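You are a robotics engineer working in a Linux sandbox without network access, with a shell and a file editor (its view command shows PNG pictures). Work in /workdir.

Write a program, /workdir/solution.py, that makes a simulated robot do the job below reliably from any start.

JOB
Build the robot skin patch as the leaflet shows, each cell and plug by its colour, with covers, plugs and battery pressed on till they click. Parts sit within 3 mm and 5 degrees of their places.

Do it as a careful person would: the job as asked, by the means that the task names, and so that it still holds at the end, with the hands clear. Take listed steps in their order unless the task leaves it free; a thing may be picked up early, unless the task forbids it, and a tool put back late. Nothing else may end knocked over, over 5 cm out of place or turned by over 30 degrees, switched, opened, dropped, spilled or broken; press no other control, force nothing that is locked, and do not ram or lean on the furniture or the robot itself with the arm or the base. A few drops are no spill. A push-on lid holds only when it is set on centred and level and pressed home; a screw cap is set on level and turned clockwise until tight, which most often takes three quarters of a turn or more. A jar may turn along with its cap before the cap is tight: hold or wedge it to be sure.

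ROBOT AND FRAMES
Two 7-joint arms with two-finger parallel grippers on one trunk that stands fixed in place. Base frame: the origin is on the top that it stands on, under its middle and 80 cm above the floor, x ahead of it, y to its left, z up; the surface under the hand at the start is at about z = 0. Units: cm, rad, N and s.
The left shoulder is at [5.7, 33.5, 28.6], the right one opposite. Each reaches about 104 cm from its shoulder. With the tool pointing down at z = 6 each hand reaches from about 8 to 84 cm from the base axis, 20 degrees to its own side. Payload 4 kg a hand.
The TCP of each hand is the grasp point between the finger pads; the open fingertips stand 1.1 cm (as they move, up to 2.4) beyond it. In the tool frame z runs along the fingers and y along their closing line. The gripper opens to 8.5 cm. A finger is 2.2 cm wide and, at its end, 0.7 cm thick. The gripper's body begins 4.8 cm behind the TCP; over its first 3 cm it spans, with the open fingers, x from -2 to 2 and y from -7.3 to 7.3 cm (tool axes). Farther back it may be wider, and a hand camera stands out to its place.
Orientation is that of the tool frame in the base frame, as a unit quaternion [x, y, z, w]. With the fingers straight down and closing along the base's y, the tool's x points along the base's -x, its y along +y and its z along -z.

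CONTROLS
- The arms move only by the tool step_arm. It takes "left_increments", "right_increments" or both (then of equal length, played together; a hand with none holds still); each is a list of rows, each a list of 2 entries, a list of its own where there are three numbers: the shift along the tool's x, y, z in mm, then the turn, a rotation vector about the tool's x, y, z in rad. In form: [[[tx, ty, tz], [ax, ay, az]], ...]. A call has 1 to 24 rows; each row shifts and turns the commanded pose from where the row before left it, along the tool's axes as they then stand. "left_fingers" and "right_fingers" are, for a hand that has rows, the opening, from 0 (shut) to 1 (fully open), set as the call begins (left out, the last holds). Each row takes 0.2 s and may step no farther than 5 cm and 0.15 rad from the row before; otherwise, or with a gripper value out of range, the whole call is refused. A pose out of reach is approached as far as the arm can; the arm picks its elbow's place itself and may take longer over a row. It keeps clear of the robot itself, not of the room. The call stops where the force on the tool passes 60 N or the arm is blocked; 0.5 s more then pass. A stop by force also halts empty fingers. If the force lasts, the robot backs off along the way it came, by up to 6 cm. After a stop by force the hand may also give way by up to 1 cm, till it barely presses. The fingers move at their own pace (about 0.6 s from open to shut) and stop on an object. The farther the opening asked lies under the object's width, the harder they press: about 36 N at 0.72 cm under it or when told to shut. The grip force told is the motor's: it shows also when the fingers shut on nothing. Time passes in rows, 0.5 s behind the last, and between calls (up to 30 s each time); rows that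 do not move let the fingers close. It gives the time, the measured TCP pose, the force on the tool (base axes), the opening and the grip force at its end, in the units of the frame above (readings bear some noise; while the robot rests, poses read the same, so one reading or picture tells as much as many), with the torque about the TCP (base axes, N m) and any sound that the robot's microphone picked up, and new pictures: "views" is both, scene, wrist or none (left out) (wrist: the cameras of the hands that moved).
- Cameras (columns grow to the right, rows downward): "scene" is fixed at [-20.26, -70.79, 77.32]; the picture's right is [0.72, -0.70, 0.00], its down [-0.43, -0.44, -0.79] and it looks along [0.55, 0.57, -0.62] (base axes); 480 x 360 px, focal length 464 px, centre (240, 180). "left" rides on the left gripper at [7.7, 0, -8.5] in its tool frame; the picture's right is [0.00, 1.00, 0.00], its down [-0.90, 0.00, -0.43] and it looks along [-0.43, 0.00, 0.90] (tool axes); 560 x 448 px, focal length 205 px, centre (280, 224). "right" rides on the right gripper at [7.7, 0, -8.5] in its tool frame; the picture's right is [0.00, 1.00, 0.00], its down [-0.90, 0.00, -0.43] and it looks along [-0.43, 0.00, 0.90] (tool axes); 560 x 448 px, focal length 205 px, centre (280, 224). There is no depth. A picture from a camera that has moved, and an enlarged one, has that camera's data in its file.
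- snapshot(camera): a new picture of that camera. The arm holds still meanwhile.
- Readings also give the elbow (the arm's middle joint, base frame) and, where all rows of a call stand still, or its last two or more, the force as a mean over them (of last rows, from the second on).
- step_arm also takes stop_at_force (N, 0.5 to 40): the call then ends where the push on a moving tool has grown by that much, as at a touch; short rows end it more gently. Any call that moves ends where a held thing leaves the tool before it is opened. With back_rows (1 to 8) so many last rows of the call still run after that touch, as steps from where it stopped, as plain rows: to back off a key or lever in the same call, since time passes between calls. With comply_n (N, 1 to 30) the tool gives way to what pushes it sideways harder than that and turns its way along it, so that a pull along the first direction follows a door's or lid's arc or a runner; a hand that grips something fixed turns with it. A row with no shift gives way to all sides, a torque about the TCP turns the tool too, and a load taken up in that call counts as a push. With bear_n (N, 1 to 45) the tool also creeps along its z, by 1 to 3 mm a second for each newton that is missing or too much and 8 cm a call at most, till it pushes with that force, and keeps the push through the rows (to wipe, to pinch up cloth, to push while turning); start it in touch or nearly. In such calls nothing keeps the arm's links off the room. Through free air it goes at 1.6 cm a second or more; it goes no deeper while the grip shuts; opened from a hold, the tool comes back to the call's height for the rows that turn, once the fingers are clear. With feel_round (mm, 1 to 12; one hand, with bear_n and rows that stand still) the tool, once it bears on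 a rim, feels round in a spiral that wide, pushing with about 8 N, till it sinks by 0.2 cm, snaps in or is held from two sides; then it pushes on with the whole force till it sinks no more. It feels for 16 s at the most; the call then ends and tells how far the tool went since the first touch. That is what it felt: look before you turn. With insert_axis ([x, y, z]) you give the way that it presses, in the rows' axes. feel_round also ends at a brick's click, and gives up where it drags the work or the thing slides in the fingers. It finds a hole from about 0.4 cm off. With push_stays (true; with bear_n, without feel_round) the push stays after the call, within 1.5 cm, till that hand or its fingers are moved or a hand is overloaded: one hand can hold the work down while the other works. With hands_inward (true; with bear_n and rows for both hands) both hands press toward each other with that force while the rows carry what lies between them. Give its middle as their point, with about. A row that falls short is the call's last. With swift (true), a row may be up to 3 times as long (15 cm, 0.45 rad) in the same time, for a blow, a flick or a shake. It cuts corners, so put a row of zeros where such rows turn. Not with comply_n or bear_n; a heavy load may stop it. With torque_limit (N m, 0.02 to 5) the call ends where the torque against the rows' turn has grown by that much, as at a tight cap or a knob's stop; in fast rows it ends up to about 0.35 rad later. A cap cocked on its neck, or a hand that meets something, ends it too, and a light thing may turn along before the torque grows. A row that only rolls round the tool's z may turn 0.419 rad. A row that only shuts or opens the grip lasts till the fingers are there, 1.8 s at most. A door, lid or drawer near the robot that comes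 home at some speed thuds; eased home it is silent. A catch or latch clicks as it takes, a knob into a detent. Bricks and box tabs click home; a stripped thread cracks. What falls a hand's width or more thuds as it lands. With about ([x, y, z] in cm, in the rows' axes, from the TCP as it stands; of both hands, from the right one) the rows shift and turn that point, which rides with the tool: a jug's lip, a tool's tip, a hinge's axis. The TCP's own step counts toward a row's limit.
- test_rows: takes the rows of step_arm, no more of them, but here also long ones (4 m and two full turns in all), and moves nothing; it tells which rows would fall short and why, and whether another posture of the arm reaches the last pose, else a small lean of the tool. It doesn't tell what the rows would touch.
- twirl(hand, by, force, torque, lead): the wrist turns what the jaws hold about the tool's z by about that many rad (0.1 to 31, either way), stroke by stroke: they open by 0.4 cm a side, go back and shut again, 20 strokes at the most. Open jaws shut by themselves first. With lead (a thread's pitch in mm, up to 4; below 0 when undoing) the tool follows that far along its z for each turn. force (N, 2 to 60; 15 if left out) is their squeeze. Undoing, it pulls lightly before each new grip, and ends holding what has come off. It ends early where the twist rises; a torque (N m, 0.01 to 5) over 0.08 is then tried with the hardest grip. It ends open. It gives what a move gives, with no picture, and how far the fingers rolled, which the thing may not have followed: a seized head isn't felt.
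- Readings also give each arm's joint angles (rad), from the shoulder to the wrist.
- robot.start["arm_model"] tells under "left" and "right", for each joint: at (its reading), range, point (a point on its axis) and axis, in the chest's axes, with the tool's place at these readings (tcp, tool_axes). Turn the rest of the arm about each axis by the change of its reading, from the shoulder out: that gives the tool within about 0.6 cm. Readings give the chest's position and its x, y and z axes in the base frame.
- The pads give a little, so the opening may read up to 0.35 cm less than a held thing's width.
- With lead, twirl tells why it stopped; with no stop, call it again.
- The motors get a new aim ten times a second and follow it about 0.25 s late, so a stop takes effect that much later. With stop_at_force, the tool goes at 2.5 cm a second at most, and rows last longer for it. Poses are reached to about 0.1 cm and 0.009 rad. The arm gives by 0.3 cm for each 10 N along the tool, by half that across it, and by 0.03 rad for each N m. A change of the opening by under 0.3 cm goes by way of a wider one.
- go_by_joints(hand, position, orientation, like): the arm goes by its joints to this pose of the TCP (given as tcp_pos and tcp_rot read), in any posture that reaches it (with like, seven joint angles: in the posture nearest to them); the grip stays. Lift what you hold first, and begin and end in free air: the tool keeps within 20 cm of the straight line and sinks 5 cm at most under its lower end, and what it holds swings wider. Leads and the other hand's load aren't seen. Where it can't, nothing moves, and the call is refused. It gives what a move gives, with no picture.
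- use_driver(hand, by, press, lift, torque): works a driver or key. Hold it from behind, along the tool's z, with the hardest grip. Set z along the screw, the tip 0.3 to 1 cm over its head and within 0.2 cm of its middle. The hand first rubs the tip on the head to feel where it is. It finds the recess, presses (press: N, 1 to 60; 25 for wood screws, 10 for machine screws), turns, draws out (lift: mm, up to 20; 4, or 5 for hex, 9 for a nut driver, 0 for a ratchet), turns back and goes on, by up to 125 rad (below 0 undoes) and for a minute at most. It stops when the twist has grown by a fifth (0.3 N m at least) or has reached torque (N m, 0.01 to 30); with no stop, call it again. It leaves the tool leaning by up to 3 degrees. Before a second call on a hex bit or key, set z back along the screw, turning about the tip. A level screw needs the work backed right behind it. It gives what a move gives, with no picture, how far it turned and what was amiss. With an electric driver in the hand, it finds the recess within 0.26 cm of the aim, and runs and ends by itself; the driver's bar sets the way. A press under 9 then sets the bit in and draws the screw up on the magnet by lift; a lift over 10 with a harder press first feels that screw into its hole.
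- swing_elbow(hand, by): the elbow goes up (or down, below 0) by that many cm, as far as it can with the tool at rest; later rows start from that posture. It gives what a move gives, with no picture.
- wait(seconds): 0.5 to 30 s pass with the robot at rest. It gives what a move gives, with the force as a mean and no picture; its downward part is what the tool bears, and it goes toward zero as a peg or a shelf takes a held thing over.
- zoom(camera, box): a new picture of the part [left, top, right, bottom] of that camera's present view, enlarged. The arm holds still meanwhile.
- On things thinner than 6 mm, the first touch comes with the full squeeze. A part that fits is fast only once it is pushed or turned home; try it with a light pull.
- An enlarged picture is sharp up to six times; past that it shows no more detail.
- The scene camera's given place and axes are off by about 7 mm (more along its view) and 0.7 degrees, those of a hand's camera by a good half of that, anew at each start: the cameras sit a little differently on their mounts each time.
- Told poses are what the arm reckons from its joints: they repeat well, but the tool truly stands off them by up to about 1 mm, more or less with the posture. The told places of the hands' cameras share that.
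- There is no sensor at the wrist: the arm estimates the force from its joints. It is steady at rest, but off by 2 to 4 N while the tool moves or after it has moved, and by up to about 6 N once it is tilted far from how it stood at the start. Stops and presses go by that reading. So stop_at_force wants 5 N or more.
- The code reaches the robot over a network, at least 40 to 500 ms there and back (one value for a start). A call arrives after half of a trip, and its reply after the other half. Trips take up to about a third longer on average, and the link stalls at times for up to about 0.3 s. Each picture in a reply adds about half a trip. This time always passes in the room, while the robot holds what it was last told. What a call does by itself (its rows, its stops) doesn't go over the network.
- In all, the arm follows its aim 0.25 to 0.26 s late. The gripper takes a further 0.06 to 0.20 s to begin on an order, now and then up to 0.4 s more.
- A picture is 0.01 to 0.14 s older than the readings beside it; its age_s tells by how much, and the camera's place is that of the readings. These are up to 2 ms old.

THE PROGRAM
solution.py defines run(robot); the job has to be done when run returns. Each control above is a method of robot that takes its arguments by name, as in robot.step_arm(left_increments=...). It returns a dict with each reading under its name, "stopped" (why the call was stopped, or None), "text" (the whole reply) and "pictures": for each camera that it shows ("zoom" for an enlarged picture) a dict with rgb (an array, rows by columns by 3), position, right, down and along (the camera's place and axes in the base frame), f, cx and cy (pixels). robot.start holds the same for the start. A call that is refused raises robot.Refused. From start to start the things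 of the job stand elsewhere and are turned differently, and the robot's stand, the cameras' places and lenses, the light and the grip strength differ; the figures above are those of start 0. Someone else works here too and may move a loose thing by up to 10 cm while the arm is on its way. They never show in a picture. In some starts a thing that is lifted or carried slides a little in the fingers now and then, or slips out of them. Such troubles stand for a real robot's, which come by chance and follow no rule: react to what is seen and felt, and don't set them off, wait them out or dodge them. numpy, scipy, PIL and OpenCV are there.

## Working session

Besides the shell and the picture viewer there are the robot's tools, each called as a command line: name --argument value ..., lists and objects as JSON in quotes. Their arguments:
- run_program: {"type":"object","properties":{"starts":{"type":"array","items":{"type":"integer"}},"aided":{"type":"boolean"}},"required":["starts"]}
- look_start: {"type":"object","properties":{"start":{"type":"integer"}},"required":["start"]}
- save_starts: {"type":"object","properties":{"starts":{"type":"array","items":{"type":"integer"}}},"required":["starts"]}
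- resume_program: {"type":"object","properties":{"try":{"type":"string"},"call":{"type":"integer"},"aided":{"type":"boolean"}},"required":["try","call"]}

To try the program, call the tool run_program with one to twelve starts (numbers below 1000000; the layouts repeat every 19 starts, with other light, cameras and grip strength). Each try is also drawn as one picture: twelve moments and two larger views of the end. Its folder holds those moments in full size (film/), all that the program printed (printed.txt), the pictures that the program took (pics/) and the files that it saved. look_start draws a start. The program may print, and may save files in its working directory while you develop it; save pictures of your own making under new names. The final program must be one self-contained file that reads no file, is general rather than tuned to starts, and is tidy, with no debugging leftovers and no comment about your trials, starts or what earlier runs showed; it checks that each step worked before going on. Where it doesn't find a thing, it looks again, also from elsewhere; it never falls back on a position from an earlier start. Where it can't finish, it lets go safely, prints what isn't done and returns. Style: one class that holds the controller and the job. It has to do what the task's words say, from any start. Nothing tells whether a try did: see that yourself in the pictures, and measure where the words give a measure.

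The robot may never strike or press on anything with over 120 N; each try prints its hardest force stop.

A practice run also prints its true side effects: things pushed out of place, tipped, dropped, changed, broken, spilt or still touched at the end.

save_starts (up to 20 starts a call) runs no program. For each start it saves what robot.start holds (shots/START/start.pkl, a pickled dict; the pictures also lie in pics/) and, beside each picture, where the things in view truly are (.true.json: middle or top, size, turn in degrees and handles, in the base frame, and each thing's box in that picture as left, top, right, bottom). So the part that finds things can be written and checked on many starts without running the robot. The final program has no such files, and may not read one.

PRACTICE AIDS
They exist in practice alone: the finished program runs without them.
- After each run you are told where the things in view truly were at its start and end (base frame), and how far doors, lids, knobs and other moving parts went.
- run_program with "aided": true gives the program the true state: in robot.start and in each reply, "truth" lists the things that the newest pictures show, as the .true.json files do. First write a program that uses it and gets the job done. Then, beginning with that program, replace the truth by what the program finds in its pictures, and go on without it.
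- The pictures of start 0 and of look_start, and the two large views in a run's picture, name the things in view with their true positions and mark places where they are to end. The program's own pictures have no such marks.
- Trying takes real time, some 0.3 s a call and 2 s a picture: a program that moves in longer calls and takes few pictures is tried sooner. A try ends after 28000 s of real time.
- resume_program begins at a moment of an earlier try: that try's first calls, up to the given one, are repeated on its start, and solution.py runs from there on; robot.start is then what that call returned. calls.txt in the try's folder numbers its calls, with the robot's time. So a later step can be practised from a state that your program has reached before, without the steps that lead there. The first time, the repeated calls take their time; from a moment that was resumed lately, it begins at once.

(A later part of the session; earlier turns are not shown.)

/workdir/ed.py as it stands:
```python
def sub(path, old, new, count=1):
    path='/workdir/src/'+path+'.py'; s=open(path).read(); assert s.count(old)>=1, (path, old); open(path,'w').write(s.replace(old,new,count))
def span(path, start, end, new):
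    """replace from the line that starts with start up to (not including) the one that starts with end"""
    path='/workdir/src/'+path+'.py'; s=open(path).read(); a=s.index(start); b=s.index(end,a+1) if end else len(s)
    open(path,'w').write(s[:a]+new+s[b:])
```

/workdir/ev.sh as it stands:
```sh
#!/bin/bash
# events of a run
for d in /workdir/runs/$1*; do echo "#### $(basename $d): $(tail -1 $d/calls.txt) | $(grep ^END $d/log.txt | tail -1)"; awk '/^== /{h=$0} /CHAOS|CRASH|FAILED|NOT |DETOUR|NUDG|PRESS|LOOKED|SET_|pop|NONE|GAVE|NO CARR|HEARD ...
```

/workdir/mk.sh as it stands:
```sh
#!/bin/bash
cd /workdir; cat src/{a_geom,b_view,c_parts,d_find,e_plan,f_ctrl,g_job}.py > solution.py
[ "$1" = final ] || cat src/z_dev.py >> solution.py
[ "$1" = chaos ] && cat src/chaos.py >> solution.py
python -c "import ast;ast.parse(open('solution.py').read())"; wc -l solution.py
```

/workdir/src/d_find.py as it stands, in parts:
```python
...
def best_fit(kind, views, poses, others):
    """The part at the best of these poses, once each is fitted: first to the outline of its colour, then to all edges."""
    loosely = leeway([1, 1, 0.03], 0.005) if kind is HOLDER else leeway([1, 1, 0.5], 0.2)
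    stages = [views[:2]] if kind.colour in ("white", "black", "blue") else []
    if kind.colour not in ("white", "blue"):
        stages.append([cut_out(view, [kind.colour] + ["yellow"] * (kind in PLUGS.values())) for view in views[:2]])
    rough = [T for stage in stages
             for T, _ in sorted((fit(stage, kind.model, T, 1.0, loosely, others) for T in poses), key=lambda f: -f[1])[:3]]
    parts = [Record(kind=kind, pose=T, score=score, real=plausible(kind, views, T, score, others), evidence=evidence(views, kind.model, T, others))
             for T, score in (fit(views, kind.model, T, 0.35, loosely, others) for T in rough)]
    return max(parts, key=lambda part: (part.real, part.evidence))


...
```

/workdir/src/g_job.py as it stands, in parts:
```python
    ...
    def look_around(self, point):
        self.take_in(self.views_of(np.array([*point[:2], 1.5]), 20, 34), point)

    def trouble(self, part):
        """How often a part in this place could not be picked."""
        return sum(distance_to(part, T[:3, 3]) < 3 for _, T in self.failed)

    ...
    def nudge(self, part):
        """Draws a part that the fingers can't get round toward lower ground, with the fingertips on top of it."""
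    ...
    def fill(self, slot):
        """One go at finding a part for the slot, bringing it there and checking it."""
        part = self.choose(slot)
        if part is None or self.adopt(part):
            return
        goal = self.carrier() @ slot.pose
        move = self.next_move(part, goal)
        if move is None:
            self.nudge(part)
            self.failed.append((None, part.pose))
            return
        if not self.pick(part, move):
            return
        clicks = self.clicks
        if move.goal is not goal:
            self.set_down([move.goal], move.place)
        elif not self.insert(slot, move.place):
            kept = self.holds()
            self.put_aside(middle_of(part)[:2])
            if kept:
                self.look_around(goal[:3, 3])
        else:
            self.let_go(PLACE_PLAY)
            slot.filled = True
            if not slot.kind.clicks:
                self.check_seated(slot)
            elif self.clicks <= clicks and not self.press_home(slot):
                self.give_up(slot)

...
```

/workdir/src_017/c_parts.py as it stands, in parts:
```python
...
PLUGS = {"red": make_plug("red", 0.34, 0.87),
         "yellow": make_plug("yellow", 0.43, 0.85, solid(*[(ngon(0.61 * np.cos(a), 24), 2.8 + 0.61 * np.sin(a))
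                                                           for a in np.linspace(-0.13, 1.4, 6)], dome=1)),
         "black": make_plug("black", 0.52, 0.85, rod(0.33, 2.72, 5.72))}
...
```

View /workdir/v.png

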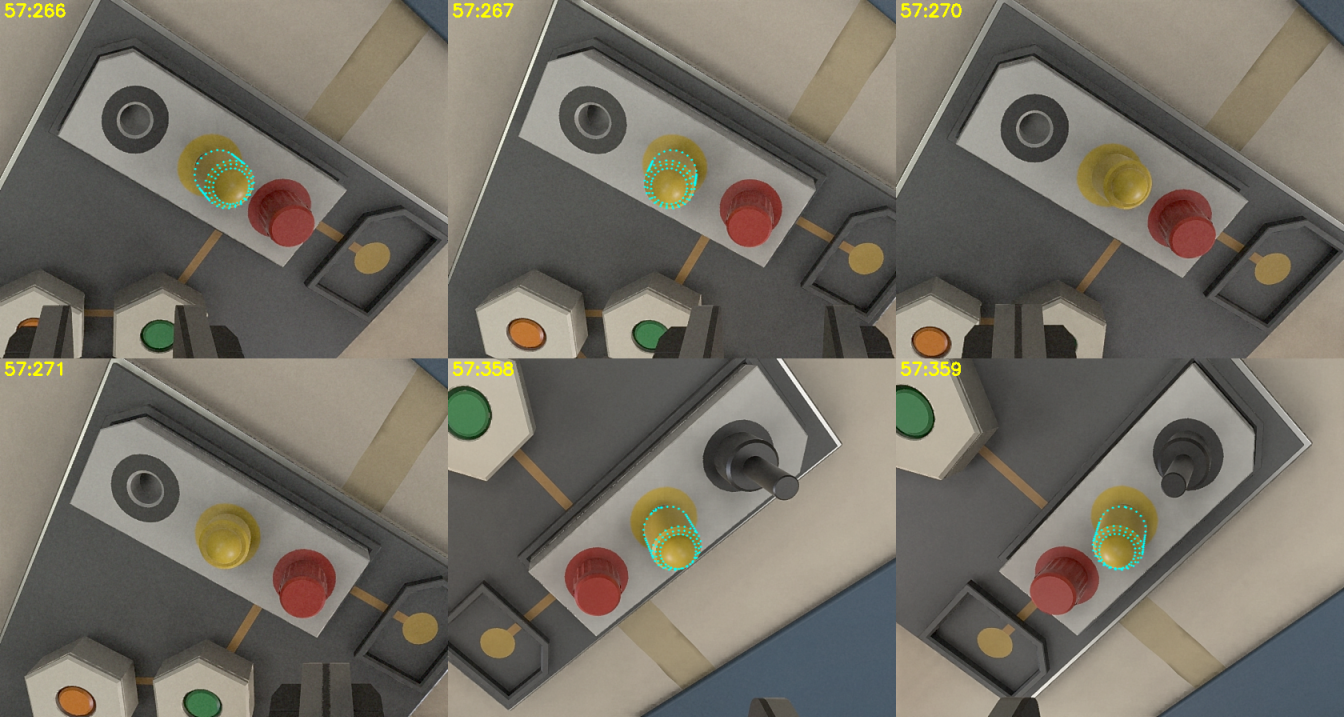

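```bash
cd /workdir && python - <<'EOF'
from ed import *
sub('d_find', """    stages = [views[:2]] if kind.colour in ("white", "black", "blue") else []
""", """    stages = [views[:2]] if kind.colour in ("white", "blue") or kind in PLUGS.values() else []
""")
sub('g_job', """            self.nudge(part)
            self.failed.append((None, part.pose))
""", """            if self.trouble(part):
                self.nudge(part)
            else:
                self.look_around(goal[:3, 3])
            self.failed.append((None, part.pose))
""")
EOF
OMP_NUM_THREADS=1 python rp.py -a 018_start57:267,269,271,273,280,282,344,346 018_start63:/1 | cut -c1-250 | grep -v "^018_start63.*cell\|cover.*cover"; grep -n "red plug \[29.1" runs/018_start63/log.txt | cut -c1-300
```

```text
018_start57 267 4s yellow plug [30.7 -6.8  5. ] t6 s0.43
018_start57 269 8s black plug [ 25.4 -19.6   1.5] t89 s0.40; yellow plug [30.9 -7.   4.7] t11 s0.35
018_start57 271 4s yellow plug [30.8 -6.9  4.6] t9 s0.35
018_start57 273 10s black plug [ 25.4 -19.6   1.5] t90 s0.42; black plug [24.9  8.7  5.2] t6 s0.37
018_start57 280 4s yellow plug [30.8 -6.9  4.5] t9 s0.40
018_start57 282 10s black plug [ 25.4 -19.6   1.5] t90 s0.44
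018_start57 344 7s 
018_start57 346 10s black plug [ 25.4 -19.6   1.5] t89 s0.45
018_start57 n=8 cpu 57 max 10
018_start63 81 2s cover [ 38.2 -18.    1.5] t1 s0.60
018_start63 93 1s cover [ 38.2 -25.    1.4] t2 s0.57
018_start63 96 4s cover [32.5 -4.1  2.7] t16 s0.46
018_start63 98 5s cover [32.5 -4.1  2.7] t14 s0.53
018_start63 101 25s cover [32.7  2.5  3.9] t23 s0.51
018_start63 103 3s cover [32.8  2.4  3.9] t26 s0.59
018_start63 110 2s cover [ 30.7 -32.    1.5] t0 s0.57
018_start63 113 4s cover [29.2 -6.5  2.6] t8 s0.44
018_start63 115 4s cover [29.2 -6.6  2.5] t8 s0.53
018_start63 121 2s cover [ 40.9 -35.3   1.5] t1 s0.54
018_start63 127 2s cover [ 35.5 -43.4   1.3] t10 s0.54
018_start63 133 3s hub [ 20.  -29.6   1.5] t6 s0.61; battery [ 19.  -37.9   1.3] t10 s0.61
018_start63 136 3s hub [31.8 -7.2  2. ] t0 s0.52; red plug [29.1 -7.2  3.6] t17 s0.38
018_start63 138 3s hub [32.4 -7.1  2.3] t1 s0.66; red plug [29.1 -7.2  4. ] t42 s0.37
018_start63 147 1s yellow plug [23.3 28.2  2.4] t0 s0.69; red plug [26.1 31.6  2.4] t0 s0.65; holder [23.8 38.6  1. ] t0 s0.35
018_start63 149 4s black plug [28.  20.4  2.4] t1 s0.56; yellow plug [23.3 28.2  2.5] t2 s0.50; holder [24.  24.6  1. ] t0 s0.41; holder [23.8 38.4  1. ] t0 s0.36; red plug [28.2 31.7  1.5] t92 s0.49; holder [24.  31.5  1. ] t0 s0.60
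018_start63 151 2s 
018_start63 153 3s 
018_start63 155 1s yellow plug [23.3 28.2  2.4] t0 s0.68; red plug [28.2 31.7  1.5] t90 s0.61; holder [23.8 38.6  1. ] t0 s0.37; holder [24.  31.5  1.1] t0 s0.54
018_start63 161 1s yellow plug [23.3 28.2  2.4] t0 s0.66; holder [24.1 24.5  1. ] t0 s0.38; holder [24.  31.5  1. ] t0 s0.60
018_start63 167 1s black plug [28.1 20.4  2.4] t0 s0.72; holder [24.  24.4  1. ] t0 s0.41
018_start63 170 4s black plug [30.1  8.5  4.3] t88 s0.37
018_start63 172 4s black plug [30.2  8.7  3.7] t92 s0.52
018_start63 176 1s black plug [31.1 22.7  1.5] t91 s0.57
018_start63 182 3s battery [ 19.  -37.8   1.4] t10 s0.52
018_start63 n=38 cpu 137 max 25
767:  seen hub [31.8, -7.2, 2.0] t0 s0.52; red plug [29.1, -7.2, 3.6] t17 s0.38
776:  seen hub [32.4, -7.1, 2.3] t1 s0.66; red plug [29.1, -7.2, 4.0] t42 s0.37
```

```bash
cd /workdir && ./mk.sh && rm -rf src_018 && cp -r src src_018; du -sh runs; df -h . | tail -1
```

```text
1660 solution.py
7.0G	runs
/dev/vda        252G  8.5G   73G  11% /
```

run_program --starts '[67,68,69,70,71,72,73,74,75,76,77,78]'

```text
start 67: the program ran to its end; ended at 2266 s after 958 calls; force stops 0; side effects: none; picture: runs/019_start67/film.png
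truly, at the start (base frame, cm): skin carrier middle [21.1, -7.6, 1.0], turned -95.0 degrees; range cell middle [26.2, 24.9, 1.5], turned -90.0 degrees; force cell middle [33.0, 18.1, 1.5], turned -90.0 degrees; heat cell middle [34.1, 36.3, 1.3], turned 102.0 degrees; force cell middle [26.2, 31.7, 1.5], turned -90.0 degrees; force cell middle [26.2, 18.1, 1.5], turned -90.0 degrees; range cell middle [35.9, 26.5, 1.5], turned 118.0 degrees; heat cell middle [28.2, 12.1, 1.5], turned -179.0 degrees; skin hub middle [16.6, -53.7, 1.4], turned 24.0 degrees; cell cover middle [33.2, -28.0, 1.5], turned -90.0 degrees; cell cover middle [33.2, -35.0, 1.5], turned -90.0 degrees; cell cover middle [35.0, -43.5, 1.5], turned 80.0 degrees; cell cover middle [34.7, -52.8, 1.4], turned -148.0 degrees; cell cover middle [23.3, -26.5, 1.5], turned 59.0 degrees; cell cover middle [23.4, -34.2, 1.5], turned -146.0 degrees; cell cover middle [25.7, -42.0, 1.5], turned -90.0 degrees
truly, at the end (base frame, cm): skin carrier middle [21.1, -7.6, 1.0], turned -95.0 degrees; range cell middle [21.5, -3.7, 2.3], turned 145.0 degrees; force cell middle [26.5, -1.3, 2.3], turned -155.0 degrees; heat cell middle [16.4, -6.0, 2.3], turned -35.0 degrees; force cell middle [21.9, 1.9, 2.3], turned -155.0 degrees; force cell middle [20.9, -9.2, 2.3], turned -95.0 degrees; range cell middle [16.9, -0.5, 2.3], turned 85.0 degrees; heat cell middle [26.1, -6.9, 2.3], turned 145.0 degrees; skin hub middle [26.4, 24.3, 1.5], turned 178.0 degrees; cell cover middle [21.0, -9.2, 2.4], turned -95.0 degrees; cell cover middle [26.5, -1.3, 2.4], turned 25.0 degrees; cell cover middle [16.9, -0.4, 2.4], turned 25.0 degrees; cell cover middle [16.4, -6.0, 2.4], turned -35.0 degrees; cell cover middle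 [21.5, -3.6, 2.4], turned 85.0 degrees; cell cover middle [26.0, -6.8, 2.4], turned -155.0 degrees; cell cover middle [21.9, 1.9, 2.4], turned 25.0 degrees
Not done: yellow plug, black plug, battery

start 68: the program ran to its end; ended at 1005 s after 497 calls; force stops 0; side effects: none; picture: runs/019_start68/film.png
truly, at the start (base frame, cm): skin carrier middle [23.2, -3.5, 1.0], turned -87.0 degrees; range cell middle [27.3, 33.3, 1.5], turned 22.0 degrees; force cell middle [31.4, 25.7, 1.5], turned 106.0 degrees; heat cell middle [33.0, 36.7, 1.5], turned -90.0 degrees; force cell middle [21.2, 39.4, 1.5], turned -45.0 degrees; force cell middle [23.6, 20.6, 1.5], turned 148.0 degrees; range cell middle [35.5, 31.3, 1.5], turned 156.0 degrees; heat cell middle [28.8, 18.8, 1.5], turned 176.0 degrees; skin hub middle [15.1, -24.4, 1.5], turned -94.0 degrees; cell cover middle [33.2, -23.0, 1.5], turned -90.0 degrees; cell cover middle [33.2, -30.0, 1.5], turned -90.0 degrees; cell cover middle [33.2, -37.0, 1.5], turned -90.0 degrees; cell cover middle [26.6, -56.5, 0.9], turned 155.0 degrees; cell cover middle [25.2, -21.4, 1.5], turned -127.0 degrees; cell cover middle [25.7, -30.0, 1.5], turned -90.0 degrees; cell cover middle [22.3, -37.6, 1.5], turned -158.0 degrees
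truly, at the end (base frame, cm): skin carrier middle [23.2, -3.5, 1.0], turned -87.0 degrees; range cell middle [18.0, 3.0, 2.3], turned -27.0 degrees; force cell middle [23.3, -5.1, 2.3], turned 93.0 degrees; heat cell middle [28.0, -2.1, 2.3], turned -147.0 degrees; force cell middle [22.7, 6.1, 2.3], turned 93.0 degrees; range cell middle [23.0, 0.5, 2.3], turned 153.0 degrees; heat cell middle [18.3, -2.6, 2.3], turned 153.0 degrees; skin hub middle [26.5, -12.6, 2.3], turned -87.0 degrees; cell cover middle [23.3, -5.1, 2.4], turned -87.0 degrees; cell cover middle [27.7, 3.6, 2.4], turned -87.0 degrees; cell cover middle [18.0, 3.0, 2.4], turned -27.0 degrees; cell cover middle [18.3, -2.6, 2.4], turned -87.0 degrees; cell cover middle [23.0, 0.5, 2.4], turned -87.0 degrees; cell cover middle [28.0, -2.0, 2.4], turned -87.0 degrees; terminator plug middle [22.9, -12.8, 3.7], turned 130.0 degrees; lamp plug middle [26.3, -12.6, 4.0], turned 140.0 degrees
The skin patch is built.

start 69: the program ran to its end; ended at 1029 s after 542 calls; force stops 0; side effects: none; picture: runs/019_start69/film.png
truly, at the start (base frame, cm): skin carrier middle [31.0, 0.4, 1.0], turned -91.0 degrees; range cell middle [31.2, 34.9, 1.5], turned -90.0 degrees; force cell middle [41.1, 29.1, 1.5], turned 169.0 degrees; heat cell middle [41.9, 43.6, 1.4], turned 133.0 degrees; force cell middle [32.9, 40.4, 1.5], turned -6.0 degrees; force cell middle [31.2, 28.1, 1.5], turned -90.0 degrees; range cell middle [41.2, 35.8, 1.5], turned 10.0 degrees; heat cell middle [35.3, 22.8, 1.5], turned -79.0 degrees; skin hub middle [20.9, -20.0, 1.5], turned -89.0 degrees; cell cover middle [38.2, -18.0, 1.5], turned -90.0 degrees; cell cover middle [38.2, -25.0,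 1.5], turned -90.0 degrees; cell cover middle [39.9, -32.5, 1.5], turned 85.0 degrees; cell cover middle [38.0, -50.8, 0.9], turned -174.0 degrees; cell cover middle [30.7, -18.0, 1.5], turned -90.0 degrees; cell cover middle [32.3, -25.9, 1.5], turned 0.0 degrees; cell cover middle [30.7, -32.0, 1.5], turned -90.0 degrees
truly, at the end (base frame, cm): skin carrier middle [31.0, 0.4, 1.0], turned -91.0 degrees; range cell middle [31.1, 4.4, 2.3], turned -91.0 degrees; force cell middle [36.0, 7.1, 2.3], turned 89.0 degrees; heat cell middle [26.2, 1.7, 2.3], turned -91.0 degrees; force cell middle [31.2, 10.0, 2.3], turned -91.0 degrees; force cell middle [31.0, -1.2, 2.3], turned -151.0 degrees; range cell middle [26.3, 7.3, 2.3], turned -91.0 degrees; heat cell middle [35.9, 1.5, 2.3], turned -91.0 degrees; skin hub middle [33.6, -8.9, 2.3], turned -91.0 degrees; cell cover middle [31.0, -1.2, 2.4], turned -91.0 degrees; cell cover middle [36.0, 7.1, 2.4], turned -31.0 degrees; cell cover middle [26.3, 7.3, 2.4], turned 29.0 degrees; cell cover middle [26.2, 1.7, 2.4], turned -91.0 degrees; cell cover middle [31.1, 4.4, 2.4], turned -31.0 degrees; cell cover middle [35.9, 1.5, 2.4], turned -31.0 degrees; cell cover middle [31.2, 10.0, 2.4], turned 29.0 degrees
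The skin patch is built.

start 70: the program ran to its end; ended at 736 s after 484 calls; force stops 0; side effects: none; picture: runs/019_start70/film.png
truly, at the start (base frame, cm): skin carrier middle [31.4, -4.6, 1.0], turned -91.0 degrees; range cell middle [29.0, 33.1, 1.5], turned -164.0 degrees; force cell middle [37.3, 24.7, 1.5], turned 70.0 degrees; heat cell middle [40.3, 37.6, 1.5], turned 159.0 degrees; force cell middle [30.1, 39.2, 1.5], turned -53.0 degrees; force cell middle [26.7, 18.9, 1.5], turned -99.0 degrees; range cell middle [38.0, 29.9, 1.5], turned -90.0 degrees; heat cell middle [39.4, 12.8, 1.5], turned 171.0 degrees; skin hub middle [21.0, -25.1, 1.5], turned -22.0 degrees; cell cover middle [38.2, -23.0, 1.5], turned -90.0 degrees; cell cover middle [38.2, -30.0, 1.5], turned -90.0 degrees; cell cover middle [38.2, -37.0, 1.5], turned -90.0 degrees; cell cover middle [27.3, -54.0, 0.9], turned -106.0 degrees; cell cover middle [30.7, -23.0, 1.5], turned -90.0 degrees; cell cover middle [30.7, -30.0, 1.5], turned -90.0 degrees; cell cover middle [27.2, -37.6, 1.5], turned -9.0 degrees
truly, at the end (base frame, cm): skin carrier middle [31.4, -4.6, 1.0], turned -91.0 degrees; range cell middle [26.7, 2.2, 2.3], turned 149.0 degrees; force cell middle [36.4, 2.1, 2.3], turned 29.0 degrees; heat cell middle [26.6, -3.3, 2.3], turned 149.0 degrees; force cell middle [31.6, 5.0, 2.3], turned -151.0 degrees; force cell middle [31.4, -6.2, 2.3], turned -151.0 degrees; range cell middle [31.5, -0.7, 2.3], turned -91.0 degrees; heat cell middle [36.3, -3.5, 2.3], turned 149.0 degrees; skin hub middle [34.1, -13.9, 2.3], turned -91.0 degrees; cell cover middle [31.4, -6.2, 2.4], turned -91.0 degrees; cell cover middle [36.4,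 2.1, 2.4], turned -91.0 degrees; cell cover middle [31.6, 5.0, 2.4], turned 29.0 degrees; cell cover middle [26.6, -3.3, 2.4], turned -31.0 degrees; cell cover middle [31.5, -0.6, 2.4], turned -91.0 degrees; cell cover middle [36.3, -3.5, 2.4], turned -91.0 degrees; cell cover middle [26.7, 2.3, 2.4], turned 29.0 degrees
The skin patch is built.

start 71: the program ran to its end; ended at 915 s after 553 calls; force stops 0; side effects: none; picture: runs/019_start71/film.png
truly, at the start (base frame, cm): skin carrier middle [27.0, -9.1, 1.0], turned -84.0 degrees; range cell middle [31.2, 24.9, 1.5], turned -90.0 degrees; force cell middle [40.3, 17.8, 1.5], turned -115.0 degrees; heat cell middle [42.8, 35.1, 1.3], turned 83.0 degrees; force cell middle [25.4, 37.1, 1.2], turned -150.0 degrees; force cell middle [31.2, 18.1, 1.5], turned -90.0 degrees; range cell middle [38.0, 24.9, 1.5], turned -90.0 degrees; heat cell middle [35.5, 8.8, 1.5], turned -68.0 degrees; skin hub middle [23.8, -33.4, 1.5], turned -176.0 degrees; cell cover middle [38.2, -28.0, 1.5], turned -90.0 degrees; cell cover middle [38.2, -35.0, 1.5], turned -90.0 degrees; cell cover middle [38.2, -42.0, 1.5], turned -90.0 degrees; cell cover middle [34.7, -54.3, 1.3], turned -23.0 degrees; cell cover middle [30.7, -28.0, 1.5], turned -90.0 degrees; cell cover middle [30.7, -35.0, 1.5], turned -90.0 degrees; cell cover middle [30.7, -42.0, 1.5], turned -90.0 degrees
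truly, at the end (base frame, cm): skin carrier middle [27.0, -9.1, 1.0], turned -84.0 degrees; range cell middle [26.6, -5.1, 2.3], turned 156.0 degrees; force cell middle [27.2, -10.7, 2.3], turned -144.0 degrees; heat cell middle [22.1, -8.4, 2.3], turned -24.0 degrees; force cell middle [31.2, -1.8, 2.3], turned 156.0 degrees; force cell middle [26.1, 0.5, 2.3], turned 156.0 degrees; range cell middle [21.5, -2.9, 2.3], turned -144.0 degrees; heat cell middle [31.8, -7.4, 2.3], turned -84.0 degrees; skin hub middle [30.8, -17.9, 2.3], turned -84.0 degrees; cell cover middle [27.2, -10.7, 2.4], turned -84.0 degrees; cell cover middle [31.1, -1.8, 2.4], turned 36.0 degrees; cell cover middle [21.5, -2.8, 2.4], turned -84.0 degrees; cell cover middle [22.1, -8.4, 2.4], turned 96.0 degrees; cell cover middle [26.6, -5.1, 2.4], turned -24.0 degrees; cell cover middle [31.7, -7.4, 2.4], turned -84.0 degrees; terminator plug middle [27.3, -18.3, 3.7], turned 145.0 degrees
The skin patch is built.

start 72: the program ran to its end; ended at 1047 s after 571 calls; force stops 0; side effects: none; picture: runs/019_start72/film.png
truly, at the start (base frame, cm): skin carrier middle [23.3, -5.1, 1.0], turned -93.0 degrees; range cell middle [31.2, 29.9, 1.5], turned -90.0 degrees; force cell middle [40.8, 24.9, 1.5], turned -60.0 degrees; heat cell middle [42.9, 38.5, 1.2], turned 35.0 degrees; force cell middle [35.9, 35.5, 1.5], turned -81.0 degrees; force cell middle [29.9, 21.7, 1.5], turned -61.0 degrees; range cell middle [38.0, 29.9, 1.5], turned -90.0 degrees; heat cell middle [38.0, 16.3, 1.5], turned -90.0 degrees; skin hub middle [19.4, -28.9, 1.4], turned 120.0 degrees; cell cover middle [38.2, -23.0, 1.5], turned -90.0 degrees; cell cover middle [38.2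, -30.0, 1.5], turned -90.0 degrees; cell cover middle [40.7, -36.4, 1.5], turned 179.0 degrees; cell cover middle [37.5, -47.0, 1.5], turned -9.0 degrees; cell cover middle [31.9, -22.9, 1.5], turned 90.0 degrees; cell cover middle [30.7, -30.0, 1.5], turned -90.0 degrees; cell cover middle [30.9, -39.0, 1.5], turned -98.0 degrees
truly, at the end (base frame, cm): skin carrier middle [23.3, -5.1, 1.0], turned -93.0 degrees; range cell middle [23.5, -1.1, 2.3], turned -153.0 degrees; force cell middle [28.5, 1.4, 2.3], turned -93.0 degrees; heat cell middle [28.2, -4.1, 2.3], turned 27.0 degrees; force cell middle [23.8, 4.4, 2.3], turned -93.0 degrees; force cell middle [23.2, -6.7, 2.3], turned -93.0 degrees; range cell middle [18.8, 1.9, 2.3], turned -153.0 degrees; heat cell middle [18.5, -3.7, 2.3], turned -153.0 degrees; skin hub middle [25.6, -14.5, 2.3], turned -93.0 degrees; cell cover middle [18.5, -3.7, 2.4], turned -33.0 degrees; cell cover middle [28.2, -4.1, 2.4], turned -153.0 degrees; cell cover middle [18.8, 1.9, 2.4], turned 27.0 degrees; cell cover middle [23.5, -1.1, 2.4], turned 147.0 degrees; cell cover middle [23.2, -6.7, 2.4], turned -32.0 degrees; cell cover middle [28.5, 1.4, 2.4], turned -33.0 degrees; terminator plug middle [22.0, -14.3, 3.7], turned 50.0 degrees
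The skin patch is built.

start 73: the program ran to its end; ended at 968 s after 494 calls; force stops 0; side effects: none; picture: runs/019_start73/film.png
truly, at the start (base frame, cm): skin carrier middle [23.4, -3.0, 1.0], turned -93.0 degrees; range cell middle [27.7, 29.5, 1.5], turned -69.0 degrees; force cell middle [33.0, 23.1, 1.5], turned -90.0 degrees; heat cell middle [36.1, 36.6, 1.5], turned -1.0 degrees; force cell middle [29.2, 39.8, 1.5], turned 115.0 degrees; force cell middle [26.2, 23.1, 1.5], turned -90.0 degrees; range cell middle [33.0, 29.9, 1.5], turned -90.0 degrees; heat cell middle [31.6, 17.7, 1.5], turned 78.0 degrees; cell cover middle [33.2, -23.0, 1.5], turned -90.0 degrees; cell cover middle [34.7, -30.0, 1.5], turned 79.0 degrees; cell cover middle [33.2, -37.0, 1.5], turned -90.0 degrees; cell cover middle [31.0, -54.9, 0.9], turned 45.0 degrees; cell cover middle [25.7, -23.0, 1.5], turned -90.0 degrees; cell cover middle [25.7, -30.0, 1.5], turned -90.0 degrees; cell cover middle [25.7, -37.0, 1.5], turned -90.0 degrees; terminator plug middle [23.2, 41.5, 1.4], turned -110.0 degrees
truly, at the end (base frame, cm): skin carrier middle [23.4, -3.0, 1.0], turned -93.0 degrees; range cell middle [18.9, 4.0, 2.3], turned -93.0 degrees; force cell middle [28.6, 3.5, 2.3], turned -153.0 degrees; heat cell middle [18.6, -1.6, 2.3], turned -33.0 degrees; force cell middle [23.9, 6.5, 2.3], turned 27.0 degrees; force cell middle [23.3, -4.7, 2.3], turned -153.0 degrees; range cell middle [23.6, 0.9, 2.3], turned -153.0 degrees; heat cell middle [28.3, -2.1, 2.3], turned 87.0 degrees; skin hub middle [25.7, -12.4, 2.3], turned -93.0 degrees; cell cover middle [23.3, -4.6, 2.4], turned -93.0 degrees; cell cover middle [28.6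, 3.5, 2.4], turned 87.0 degrees; cell cover middle [18.9, 4.0, 2.4], turned -33.0 degrees; cell cover middle [18.6, -1.6, 2.4], turned 147.0 degrees; cell cover middle [23.6, 1.0, 2.4], turned -93.0 degrees; cell cover middle [28.3, -2.1, 2.4], turned -93.0 degrees; cell cover middle [23.9, 6.6, 2.4], turned 27.0 degrees
The skin patch is built.

start 74: the program ran to its end; ended at 828 s after 497 calls; force stops 0; side effects: none; picture: runs/019_start74/film.png
truly, at the start (base frame, cm): skin carrier middle [27.2, 2.7, 1.0], turned -86.0 degrees; range cell middle [31.2, 34.9, 1.5], turned -90.0 degrees; force cell middle [38.0, 28.1, 1.5], turned -90.0 degrees; heat cell middle [39.8, 43.1, 1.5], turned -20.0 degrees; force cell middle [28.4, 46.1, 1.4], turned -121.0 degrees; force cell middle [29.0, 23.3, 1.5], turned -2.0 degrees; range cell middle [38.0, 34.9, 1.5], turned -90.0 degrees; heat cell middle [35.1, 21.7, 1.5], turned 77.0 degrees; skin hub middle [22.3, -24.9, 1.5], turned -43.0 degrees; cell cover middle [40.2, -19.5, 1.5], turned -95.0 degrees; cell cover middle [39.6, -26.5, 1.5], turned -95.0 degrees; cell cover middle [40.6, -35.7, 1.5], turned -104.0 degrees; cell cover middle [30.5, -49.5, 0.9], turned -69.0 degrees; cell cover middle [32.7, -18.9, 1.5], turned -95.0 degrees; cell cover middle [32.1, -25.8, 1.5], turned -95.0 degrees; cell cover middle [31.5, -32.8, 1.5], turned -95.0 degrees
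truly, at the end (base frame, cm): skin carrier middle [27.2, 2.7, 1.0], turned -86.0 degrees; range cell middle [27.0, 6.7, 2.3], turned -147.0 degrees; force cell middle [31.6, 9.8, 2.3], turned -146.0 degrees; heat cell middle [22.3, 3.5, 2.3], turned -86.0 degrees; force cell middle [26.6, 12.2, 2.3], turned 154.0 degrees; force cell middle [27.3, 1.1, 2.3], turned -26.0 degrees; range cell middle [22.0, 9.1, 2.3], turned -146.0 degrees; heat cell middle [32.0, 4.2, 2.3], turned 34.0 degrees; skin hub middle [30.6, -6.3, 2.3], turned -86.0 degrees; cell cover middle [27.3, 1.1, 2.4], turned -86.0 degrees; cell cover middle [31.6, 9.8, 2.4], turned -26.0 degrees; cell cover middle [27.0, 6.7, 2.4], turned -86.0 degrees; cell cover middle [32.0, 4.2, 2.4], turned -146.0 degrees; cell cover middle [26.6, 12.3, 2.4], turned 34.0 degrees; terminator plug middle [27.0, -6.6, 3.7], turned 90.0 degrees; lamp plug middle [30.4, -6.4, 4.0], turned 121.0 degrees
The skin patch is built.

start 75: the program ran to its end; ended at 981 s after 559 calls; force stops 0; side effects: none; picture: runs/019_start75/film.png
truly, at the start (base frame, cm): skin carrier middle [29.8, 4.8, 1.0], turned -91.0 degrees; range cell middle [31.2, 39.9, 1.5], turned -90.0 degrees; force cell middle [41.0, 33.6, 1.5], turned -12.0 degrees; heat cell middle [42.3, 49.9, 1.3], turned 58.0 degrees; force cell middle [31.2, 46.7, 1.5], turned -90.0 degrees; force cell middle [32.6, 35.0, 1.5], turned -157.0 degrees; range cell middle [42.1, 38.8, 1.4], turned 179.0 degrees; heat cell middle [34.7, 24.2, 1.5], turned -74.0 degrees; skin hub middle [20.0, -19.6, 1.5], turned 81.0 degrees; cell cover middle [38.2, -13.0, 1.5], turned -90.0 degrees; cell cover middle [38.2, -20.0, 1.5],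 turned -90.0 degrees; cell cover middle [38.2, -27.0, 1.5], turned -90.0 degrees; cell cover middle [39.3, -38.2, 1.4], turned 165.0 degrees; cell cover middle [30.7, -13.0, 1.5], turned -90.0 degrees; cell cover middle [30.7, -20.0, 1.5], turned -90.0 degrees; cell cover middle [30.7, -27.0, 1.5], turned -90.0 degrees
truly, at the end (base frame, cm): skin carrier middle [29.8, 4.8, 1.0], turned -91.0 degrees; range cell middle [29.9, 8.7, 2.3], turned -91.0 degrees; force cell middle [34.8, 11.4, 2.3], turned -151.0 degrees; heat cell middle [34.7, 5.9, 2.3], turned -152.0 degrees; force cell middle [30.0, 14.3, 2.3], turned -151.0 degrees; force cell middle [29.8, 3.2, 2.3], turned 148.0 degrees; range cell middle [25.1, 11.7, 2.3], turned -31.0 degrees; heat cell middle [25.0, 6.1, 2.3], turned -91.0 degrees; skin hub middle [32.4, -4.5, 2.3], turned -91.0 degrees; cell cover middle [34.7, 5.9, 2.4], turned -91.0 degrees; cell cover middle [34.8, 11.5, 2.4], turned -92.0 degrees; cell cover middle [25.0, 6.1, 2.4], turned -91.0 degrees; cell cover middle [29.9, 8.8, 2.4], turned -91.0 degrees; cell cover middle [29.7, 3.2, 2.4], turned -91.0 degrees; cell cover middle [30.0, 14.4, 2.4], turned 29.0 degrees; terminator plug middle [28.8, -4.4, 3.7], turned 174.0 degrees
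The skin patch is built.

start 76: the program ran to its end; ended at 1023 s after 520 calls; force stops 0; side effects: none; picture: runs/019_start76/film.png
truly, at the start (base frame, cm): skin carrier middle [28.1, 2.6, 1.0], turned -90.0 degrees; range cell middle [27.5, 33.3, 1.5], turned 5.0 degrees; force cell middle [38.4, 29.1, 1.5], turned -90.0 degrees; heat cell middle [33.7, 46.0, 1.5], turned -104.0 degrees; force cell middle [27.7, 41.9, 1.5], turned -175.0 degrees; force cell middle [29.2, 27.9, 1.5], turned -89.0 degrees; range cell middle [38.3, 35.9, 1.5], turned -90.0 degrees; heat cell middle [33.3, 21.7, 1.5], turned -97.0 degrees; skin hub middle [22.7, -24.7, 1.5], turned -7.0 degrees; cell cover middle [40.8, -17.8, 1.4], turned -12.0 degrees; cell cover middle [37.3, -26.6, 1.5], turned -94.0 degrees; cell cover middle [38.6, -34.8, 1.5], turned -70.0 degrees; cell cover middle [36.0, -43.1, 1.5], turned 67.0 degrees; cell cover middle [30.3, -19.1, 1.5], turned -94.0 degrees; cell cover middle [29.8, -26.1, 1.5], turned -94.0 degrees; cell cover middle [29.3, -33.1, 1.5], turned -94.0 degrees
truly, at the end (base frame, cm): skin carrier middle [28.1, 2.6, 1.0], turned -90.0 degrees; range cell middle [28.1, 6.5, 2.3], turned -30.0 degrees; force cell middle [33.0, 9.4, 2.3], turned -150.0 degrees; heat cell middle [23.3, 3.7, 2.3], turned 150.0 degrees; force cell middle [28.1, 12.2, 2.3], turned 90.0 degrees; force cell middle [28.1, 1.0, 2.3], turned -150.0 degrees; range cell middle [23.3, 9.3, 2.3], turned -150.0 degrees; heat cell middle [33.0, 3.8, 2.3], turned -150.0 degrees; skin hub middle [30.9, -6.6, 2.3], turned -90.0 degrees; cell cover middle [28.1, 1.0, 2.4], turned 150.0 degrees; cell cover middle [32.9, 9.4, 2.4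], turned -30.0 degrees; cell cover middle [23.2, 9.3, 2.4], turned -90.0 degrees; cell cover middle [23.3, 3.7, 2.4], turned 151.0 degrees; cell cover middle [28.1, 6.6, 2.4], turned -90.0 degrees; cell cover middle [33.0, 3.8, 2.4], turned -150.0 degrees; cell cover middle [28.1, 12.2, 2.4], turned 30.0 degrees
The skin patch is built.

start 77: the program ran to its end; ended at 796 s after 485 calls; force stops 0; side effects: none; picture: runs/019_start77/film.png
truly, at the start (base frame, cm): skin carrier middle [26.3, 0.4, 1.0], turned 1.0 degrees; range cell middle [31.2, 34.9, 1.5], turned -90.0 degrees; force cell middle [36.4, 21.5, 1.5], turned -96.0 degrees; heat cell middle [37.2, 46.8, 1.2], turned -13.0 degrees; force cell middle [34.2, 40.2, 1.5], turned -38.0 degrees; force cell middle [30.8, 24.5, 1.5], turned -150.0 degrees; range cell middle [38.0, 34.9, 1.5], turned -90.0 degrees; heat cell middle [39.0, 16.3, 1.3], turned -62.0 degrees; skin hub middle [21.4, -22.8, 1.5], turned -8.0 degrees; cell cover middle [38.1, -17.2, 1.5], turned -95.0 degrees; cell cover middle [37.4, -24.1, 1.5], turned -95.0 degrees; cell cover middle [38.2, -34.4, 1.5], turned -51.0 degrees; cell cover middle [36.2, -47.7, 0.9], turned -97.0 degrees; cell cover middle [30.6, -16.5, 1.5], turned -95.0 degrees; cell cover middle [29.9, -23.4, 1.5], turned -95.0 degrees; cell cover middle [29.3, -30.4, 1.5], turned -95.0 degrees
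truly, at the end (base frame, cm): skin carrier middle [26.3, 0.4, 1.0], turned 1.0 degrees; range cell middle [22.4, 0.3, 2.3], turned 121.0 degrees; force cell middle [28.0, 0.5, 2.3], turned -59.0 degrees; heat cell middle [25.2, -4.4, 2.3], turned -119.0 degrees; force cell middle [16.8, 0.2, 2.3], turned -119.0 degrees; force cell middle [19.4, 5.1, 2.3], turned -179.0 degrees; range cell middle [19.6, -4.6, 2.3], turned -179.0 degrees; heat cell middle [25.0, 5.2, 2.3], turned -59.0 degrees; skin hub middle [35.5, 3.5, 2.3], turned 1.0 degrees; cell cover middle [27.9, 0.5, 2.4], turned -119.0 degrees; cell cover middle [19.4, 5.1, 2.4], turned 61.0 degrees; cell cover middle [19.6, -4.6, 2.4], turned 61.0 degrees; cell cover middle [25.2, -4.4, 2.4], turned -59.0 degrees; cell cover middle [22.3, 0.4, 2.4], turned -59.0 degrees; cell cover middle [25.0, 5.3, 2.4], turned -59.0 degrees; cell cover middle [16.7, 0.2, 2.4], turned -59.0 degrees
The skin patch is built.

start 78: the program ran to its end; ended at 1353 s after 646 calls; force stops 0; side effects: none; picture: runs/019_start78/film.png
truly, at the start (base frame, cm): skin carrier middle [27.3, -4.4, 1.0], turned -96.0 degrees; range cell middle [29.7, 27.3, 1.5], turned -155.0 degrees; force cell middle [38.0, 23.1, 1.5], turned -90.0 degrees; heat cell middle [40.9, 36.0, 1.5], turned 147.0 degrees; force cell middle [34.3, 35.9, 1.5], turned 169.0 degrees; force cell middle [32.0, 14.9, 1.5], turned -109.0 degrees; range cell middle [38.0, 29.9, 1.5], turned -90.0 degrees; heat cell middle [40.6, 13.1, 1.5], turned -18.0 degrees; skin hub middle [19.2, -32.2, 1.4], turned 61.0 degrees; cell cover middle [38.2, -23.0, 1.5], turned -90.0 degrees; cell cover middle [38.2, -30.0, 1.5], turned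 -90.0 degrees; cell cover middle [38.2, -37.0, 1.5], turned -90.0 degrees; cell cover middle [29.0, -53.9, 0.9], turned -48.0 degrees; cell cover middle [30.7, -23.0, 1.5], turned -90.0 degrees; cell cover middle [30.7, -30.0, 1.5], turned -90.0 degrees; cell cover middle [30.7, -37.0, 1.5], turned -90.0 degrees
truly, at the end (base frame, cm): skin carrier middle [27.3, -4.4, 1.0], turned -96.0 degrees; range cell middle [27.8, -0.4, 2.3], turned 144.0 degrees; force cell middle [32.9, 1.9, 2.3], turned -156.0 degrees; heat cell middle [32.3, -3.7, 2.3], turned 24.0 degrees; force cell middle [27.2, -5.9, 2.3], turned 84.0 degrees; force cell middle [28.4, 5.1, 2.3], turned -96.0 degrees; range cell middle [23.3, 3.0, 2.3], turned -157.0 degrees; heat cell middle [22.6, -2.7, 2.3], turned -36.0 degrees; skin hub middle [29.1, -13.8, 2.3], turned -96.0 degrees; cell cover middle [27.2, -5.9, 2.4], turned -96.0 degrees; cell cover middle [32.9, 1.9, 2.4], turned 23.0 degrees; cell cover middle [28.4, 5.2, 2.4], turned 23.0 degrees; cell cover middle [27.8, -0.4, 2.4], turned -97.0 degrees; cell cover middle [32.3, -3.7, 2.4], turned -96.0 degrees; cell cover middle [22.7, -2.6, 2.4], turned -36.0 degrees; terminator plug middle [25.5, -13.4, 3.7], turned -168.0 degrees
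The skin patch is built.
```

```bash
cd /workdir; ./ev.sh 019_start67 170 | grep -v SURV | head -70
```

```text
#### 019_start67: 958 2266.1 s step_arm | END yellow plug False try 12 cpu 223 real 3532
== purple cell [-4.0, 0.0] c51
  LOOKED AROUND [26.2, 24.9, 1.4]
  PICK FAILED
== hub [9.2, 2.8] c382
  DETOUR right 2.4 w4.0 pick [16.71, -54.0, 3.18] tilt 13.8 yaw -65.2 place [30.25, -31.35, 3.29] tilt 9.0 yaw 30.0 level 1>1
  SET_DOWN
== black plug [9.2, 6.0] c432
  seat FAILED togo [0.12, 0.14, 0.61] clicks 8
    c464 r t973.5 6 [26.44, -17.0, 6.11] F[2.2, -2.3, 0.2] w1.68 {'bear_n': 14, 'feel_round': 3} STOP stopped in row 6 (right hand): it sank and bears again, or is held f
  seat FAILED togo [0.09, 0.25, 0.39] clicks 8
    c475 r t997.7 6 [26.59, -17.12, 6.11] F[0.1, -0.9, 0.1] w1.68 {'bear_n': 14, 'feel_round': 3} STOP stopped in row 6 (right hand): it sank and bears again, or is held 
  seat FAILED togo [0.2, 0.09, 0.39] clicks 8
  SET_DOWN
  LOOKED AROUND [26.3, -17.3, 2.1]
== red plug [9.2, -0.8] c486
  PRESS_HOME False
  LOOKED AROUND [19.4, -16.7, 3.9]
  GAVE UP red plug
== red plug [9.2, -0.8] c521
  PRESS_HOME False
  ADOPT PRESS
== yellow plug [9.2, 2.6] c532
  PRESS_HOME False
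  LOOKED AROUND [22.9, -17.0, 3.9]
  GAVE UP yellow plug
== yellow plug [9.2, 2.6] c566
  PRESS_HOME False
  LOOKED AROUND [22.8, -17.0, 3.9]
  GAVE UP yellow plug
  ADOPT PRESS
== yellow plug [9.2, 2.6] c579
  PRESS_HOME False
  LOOKED AROUND [22.8, -17.0, 3.9]
  GAVE UP yellow plug
== yellow plug [9.2, 2.6] c611
  PRESS_HOME False
  LOOKED AROUND [22.8, -17.0, 3.9]
  GAVE UP yellow plug
== yellow plug [9.2, 2.6] c643
  PRESS_HOME False
  LOOKED AROUND [22.8, -17.0, 3.9]
  GAVE UP yellow plug
== yellow plug [9.2, 2.6] c675
  PRESS_HOME False
  LOOKED AROUND [22.8, -17.0, 3.9]
  GAVE UP yellow plug
== black plug [9.2, 6.0] c707
  seat FAILED togo [-0.03, 0.0, 1.06] clicks 8
  seat FAILED togo [-0.38, 0.33, 1.12] clicks 8
  seat FAILED togo [0.17, 0.09, 1.09] clicks 8
  SET_DOWN
  LOOKED AROUND [26.3, -17.3, 2.1]
== yellow plug [9.2, 2.6] c763
  PRESS_HOME False
  LOOKED AROUND [22.8, -17.0, 3.9]
  GAVE UP yellow plug
== yellow plug [9.2, 2.6] c795
  PRESS_HOME False
  LOOKED AROUND [22.8, -17.0, 3.9]
  GAVE UP yellow plug
== yellow plug [9.2, 2.6] c827
  PRESS_HOME False
  LOOKED AROUND [22.8, -17.0, 3.9]
  GAVE UP yellow plug
== yellow plug [9.2, 2.6] c859
  PRESS_HOME False
  LOOKED AROUND [22.8, -17.0, 3.9]
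  GAVE UP yellow plug
== yellow plug [9.2, 2.6] c891
```

```bash
cd /workdir && for d in runs/019*; do echo "$(basename $d) pickfail $(grep -c 'PICK FAILED' $d/log.txt) seatfail $(grep -c 'seat FAILED' $d/log.txt) detour $(grep -c DETOUR $d/log.txt) nudge $(grep -c NUDGED $d/log.txt) adopt $(grep -c ADOPT $d/log.txt) gaveup $(grep -c 'GAVE UP' $d/log.txt) snaps $(grep -c snap $d/log.txt) pop $(grep -c 'pop' $d/log.txt) surveys $(grep -c ^SURV $d/log.txt) left $(grep -c 'left the tool' $d/log.txt) maxtry $(grep ^END $d/log.txt | grep -o 'try [0-9]*' | sort -k2 -n | tail -1) $(grep ^END $d/log.txt | tail -1 | grep -o 'cpu.*')"; done
```

```text
019_start67 pickfail 1 seatfail 6 detour 1 nudge 0 adopt 2 gaveup 13 snaps 8 pop 0 surveys 2 left 0 maxtry try 12 cpu 223 real 3532
019_start68 pickfail 0 seatfail 0 detour 0 nudge 0 adopt 0 gaveup 0 snaps 11 pop 0 surveys 2 left 0 maxtry try 1 cpu 86 real 1414
019_start69 pickfail 1 seatfail 0 detour 1 nudge 0 adopt 0 gaveup 0 snaps 11 pop 0 surveys 2 left 1 maxtry try 3 cpu 102 real 1380
019_start70 pickfail 0 seatfail 0 detour 0 nudge 0 adopt 0 gaveup 0 snaps 11 pop 0 surveys 2 left 0 maxtry try 1 cpu 76 real 1068
019_start71 pickfail 0 seatfail 0 detour 2 nudge 0 adopt 0 gaveup 0 snaps 11 pop 0 surveys 2 left 1 maxtry try 3 cpu 89 real 1329
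019_start72 pickfail 1 seatfail 0 detour 0 nudge 0 adopt 0 gaveup 0 snaps 11 pop 0 surveys 7 left 0 maxtry try 3 cpu 171 real 1592
019_start73 pickfail 0 seatfail 0 detour 0 nudge 0 adopt 0 gaveup 0 snaps 11 pop 0 surveys 2 left 0 maxtry try 1 cpu 88 real 1323
019_start74 pickfail 1 seatfail 0 detour 0 nudge 0 adopt 0 gaveup 0 snaps 11 pop 0 surveys 2 left 0 maxtry try 2 cpu 78 real 1148
019_start75 pickfail 1 seatfail 0 detour 0 nudge 0 adopt 1 gaveup 2 snaps 13 pop 2 surveys 2 left 0 maxtry try 3 cpu 99 real 1446
019_start76 pickfail 1 seatfail 0 detour 0 nudge 0 adopt 0 gaveup 0 snaps 11 pop 0 surveys 2 left 1 maxtry try 2 cpu 88 real 1468
019_start77 pickfail 0 seatfail 0 detour 0 nudge 0 adopt 0 gaveup 0 snaps 11 pop 0 surveys 2 left 0 maxtry try 1 cpu 84 real 1137
019_start78 pickfail 1 seatfail 0 detour 2 nudge 0 adopt 0 gaveup 0 snaps 11 pop 0 surveys 7 left 2 maxtry try 3 cpu 425 real 2070
```

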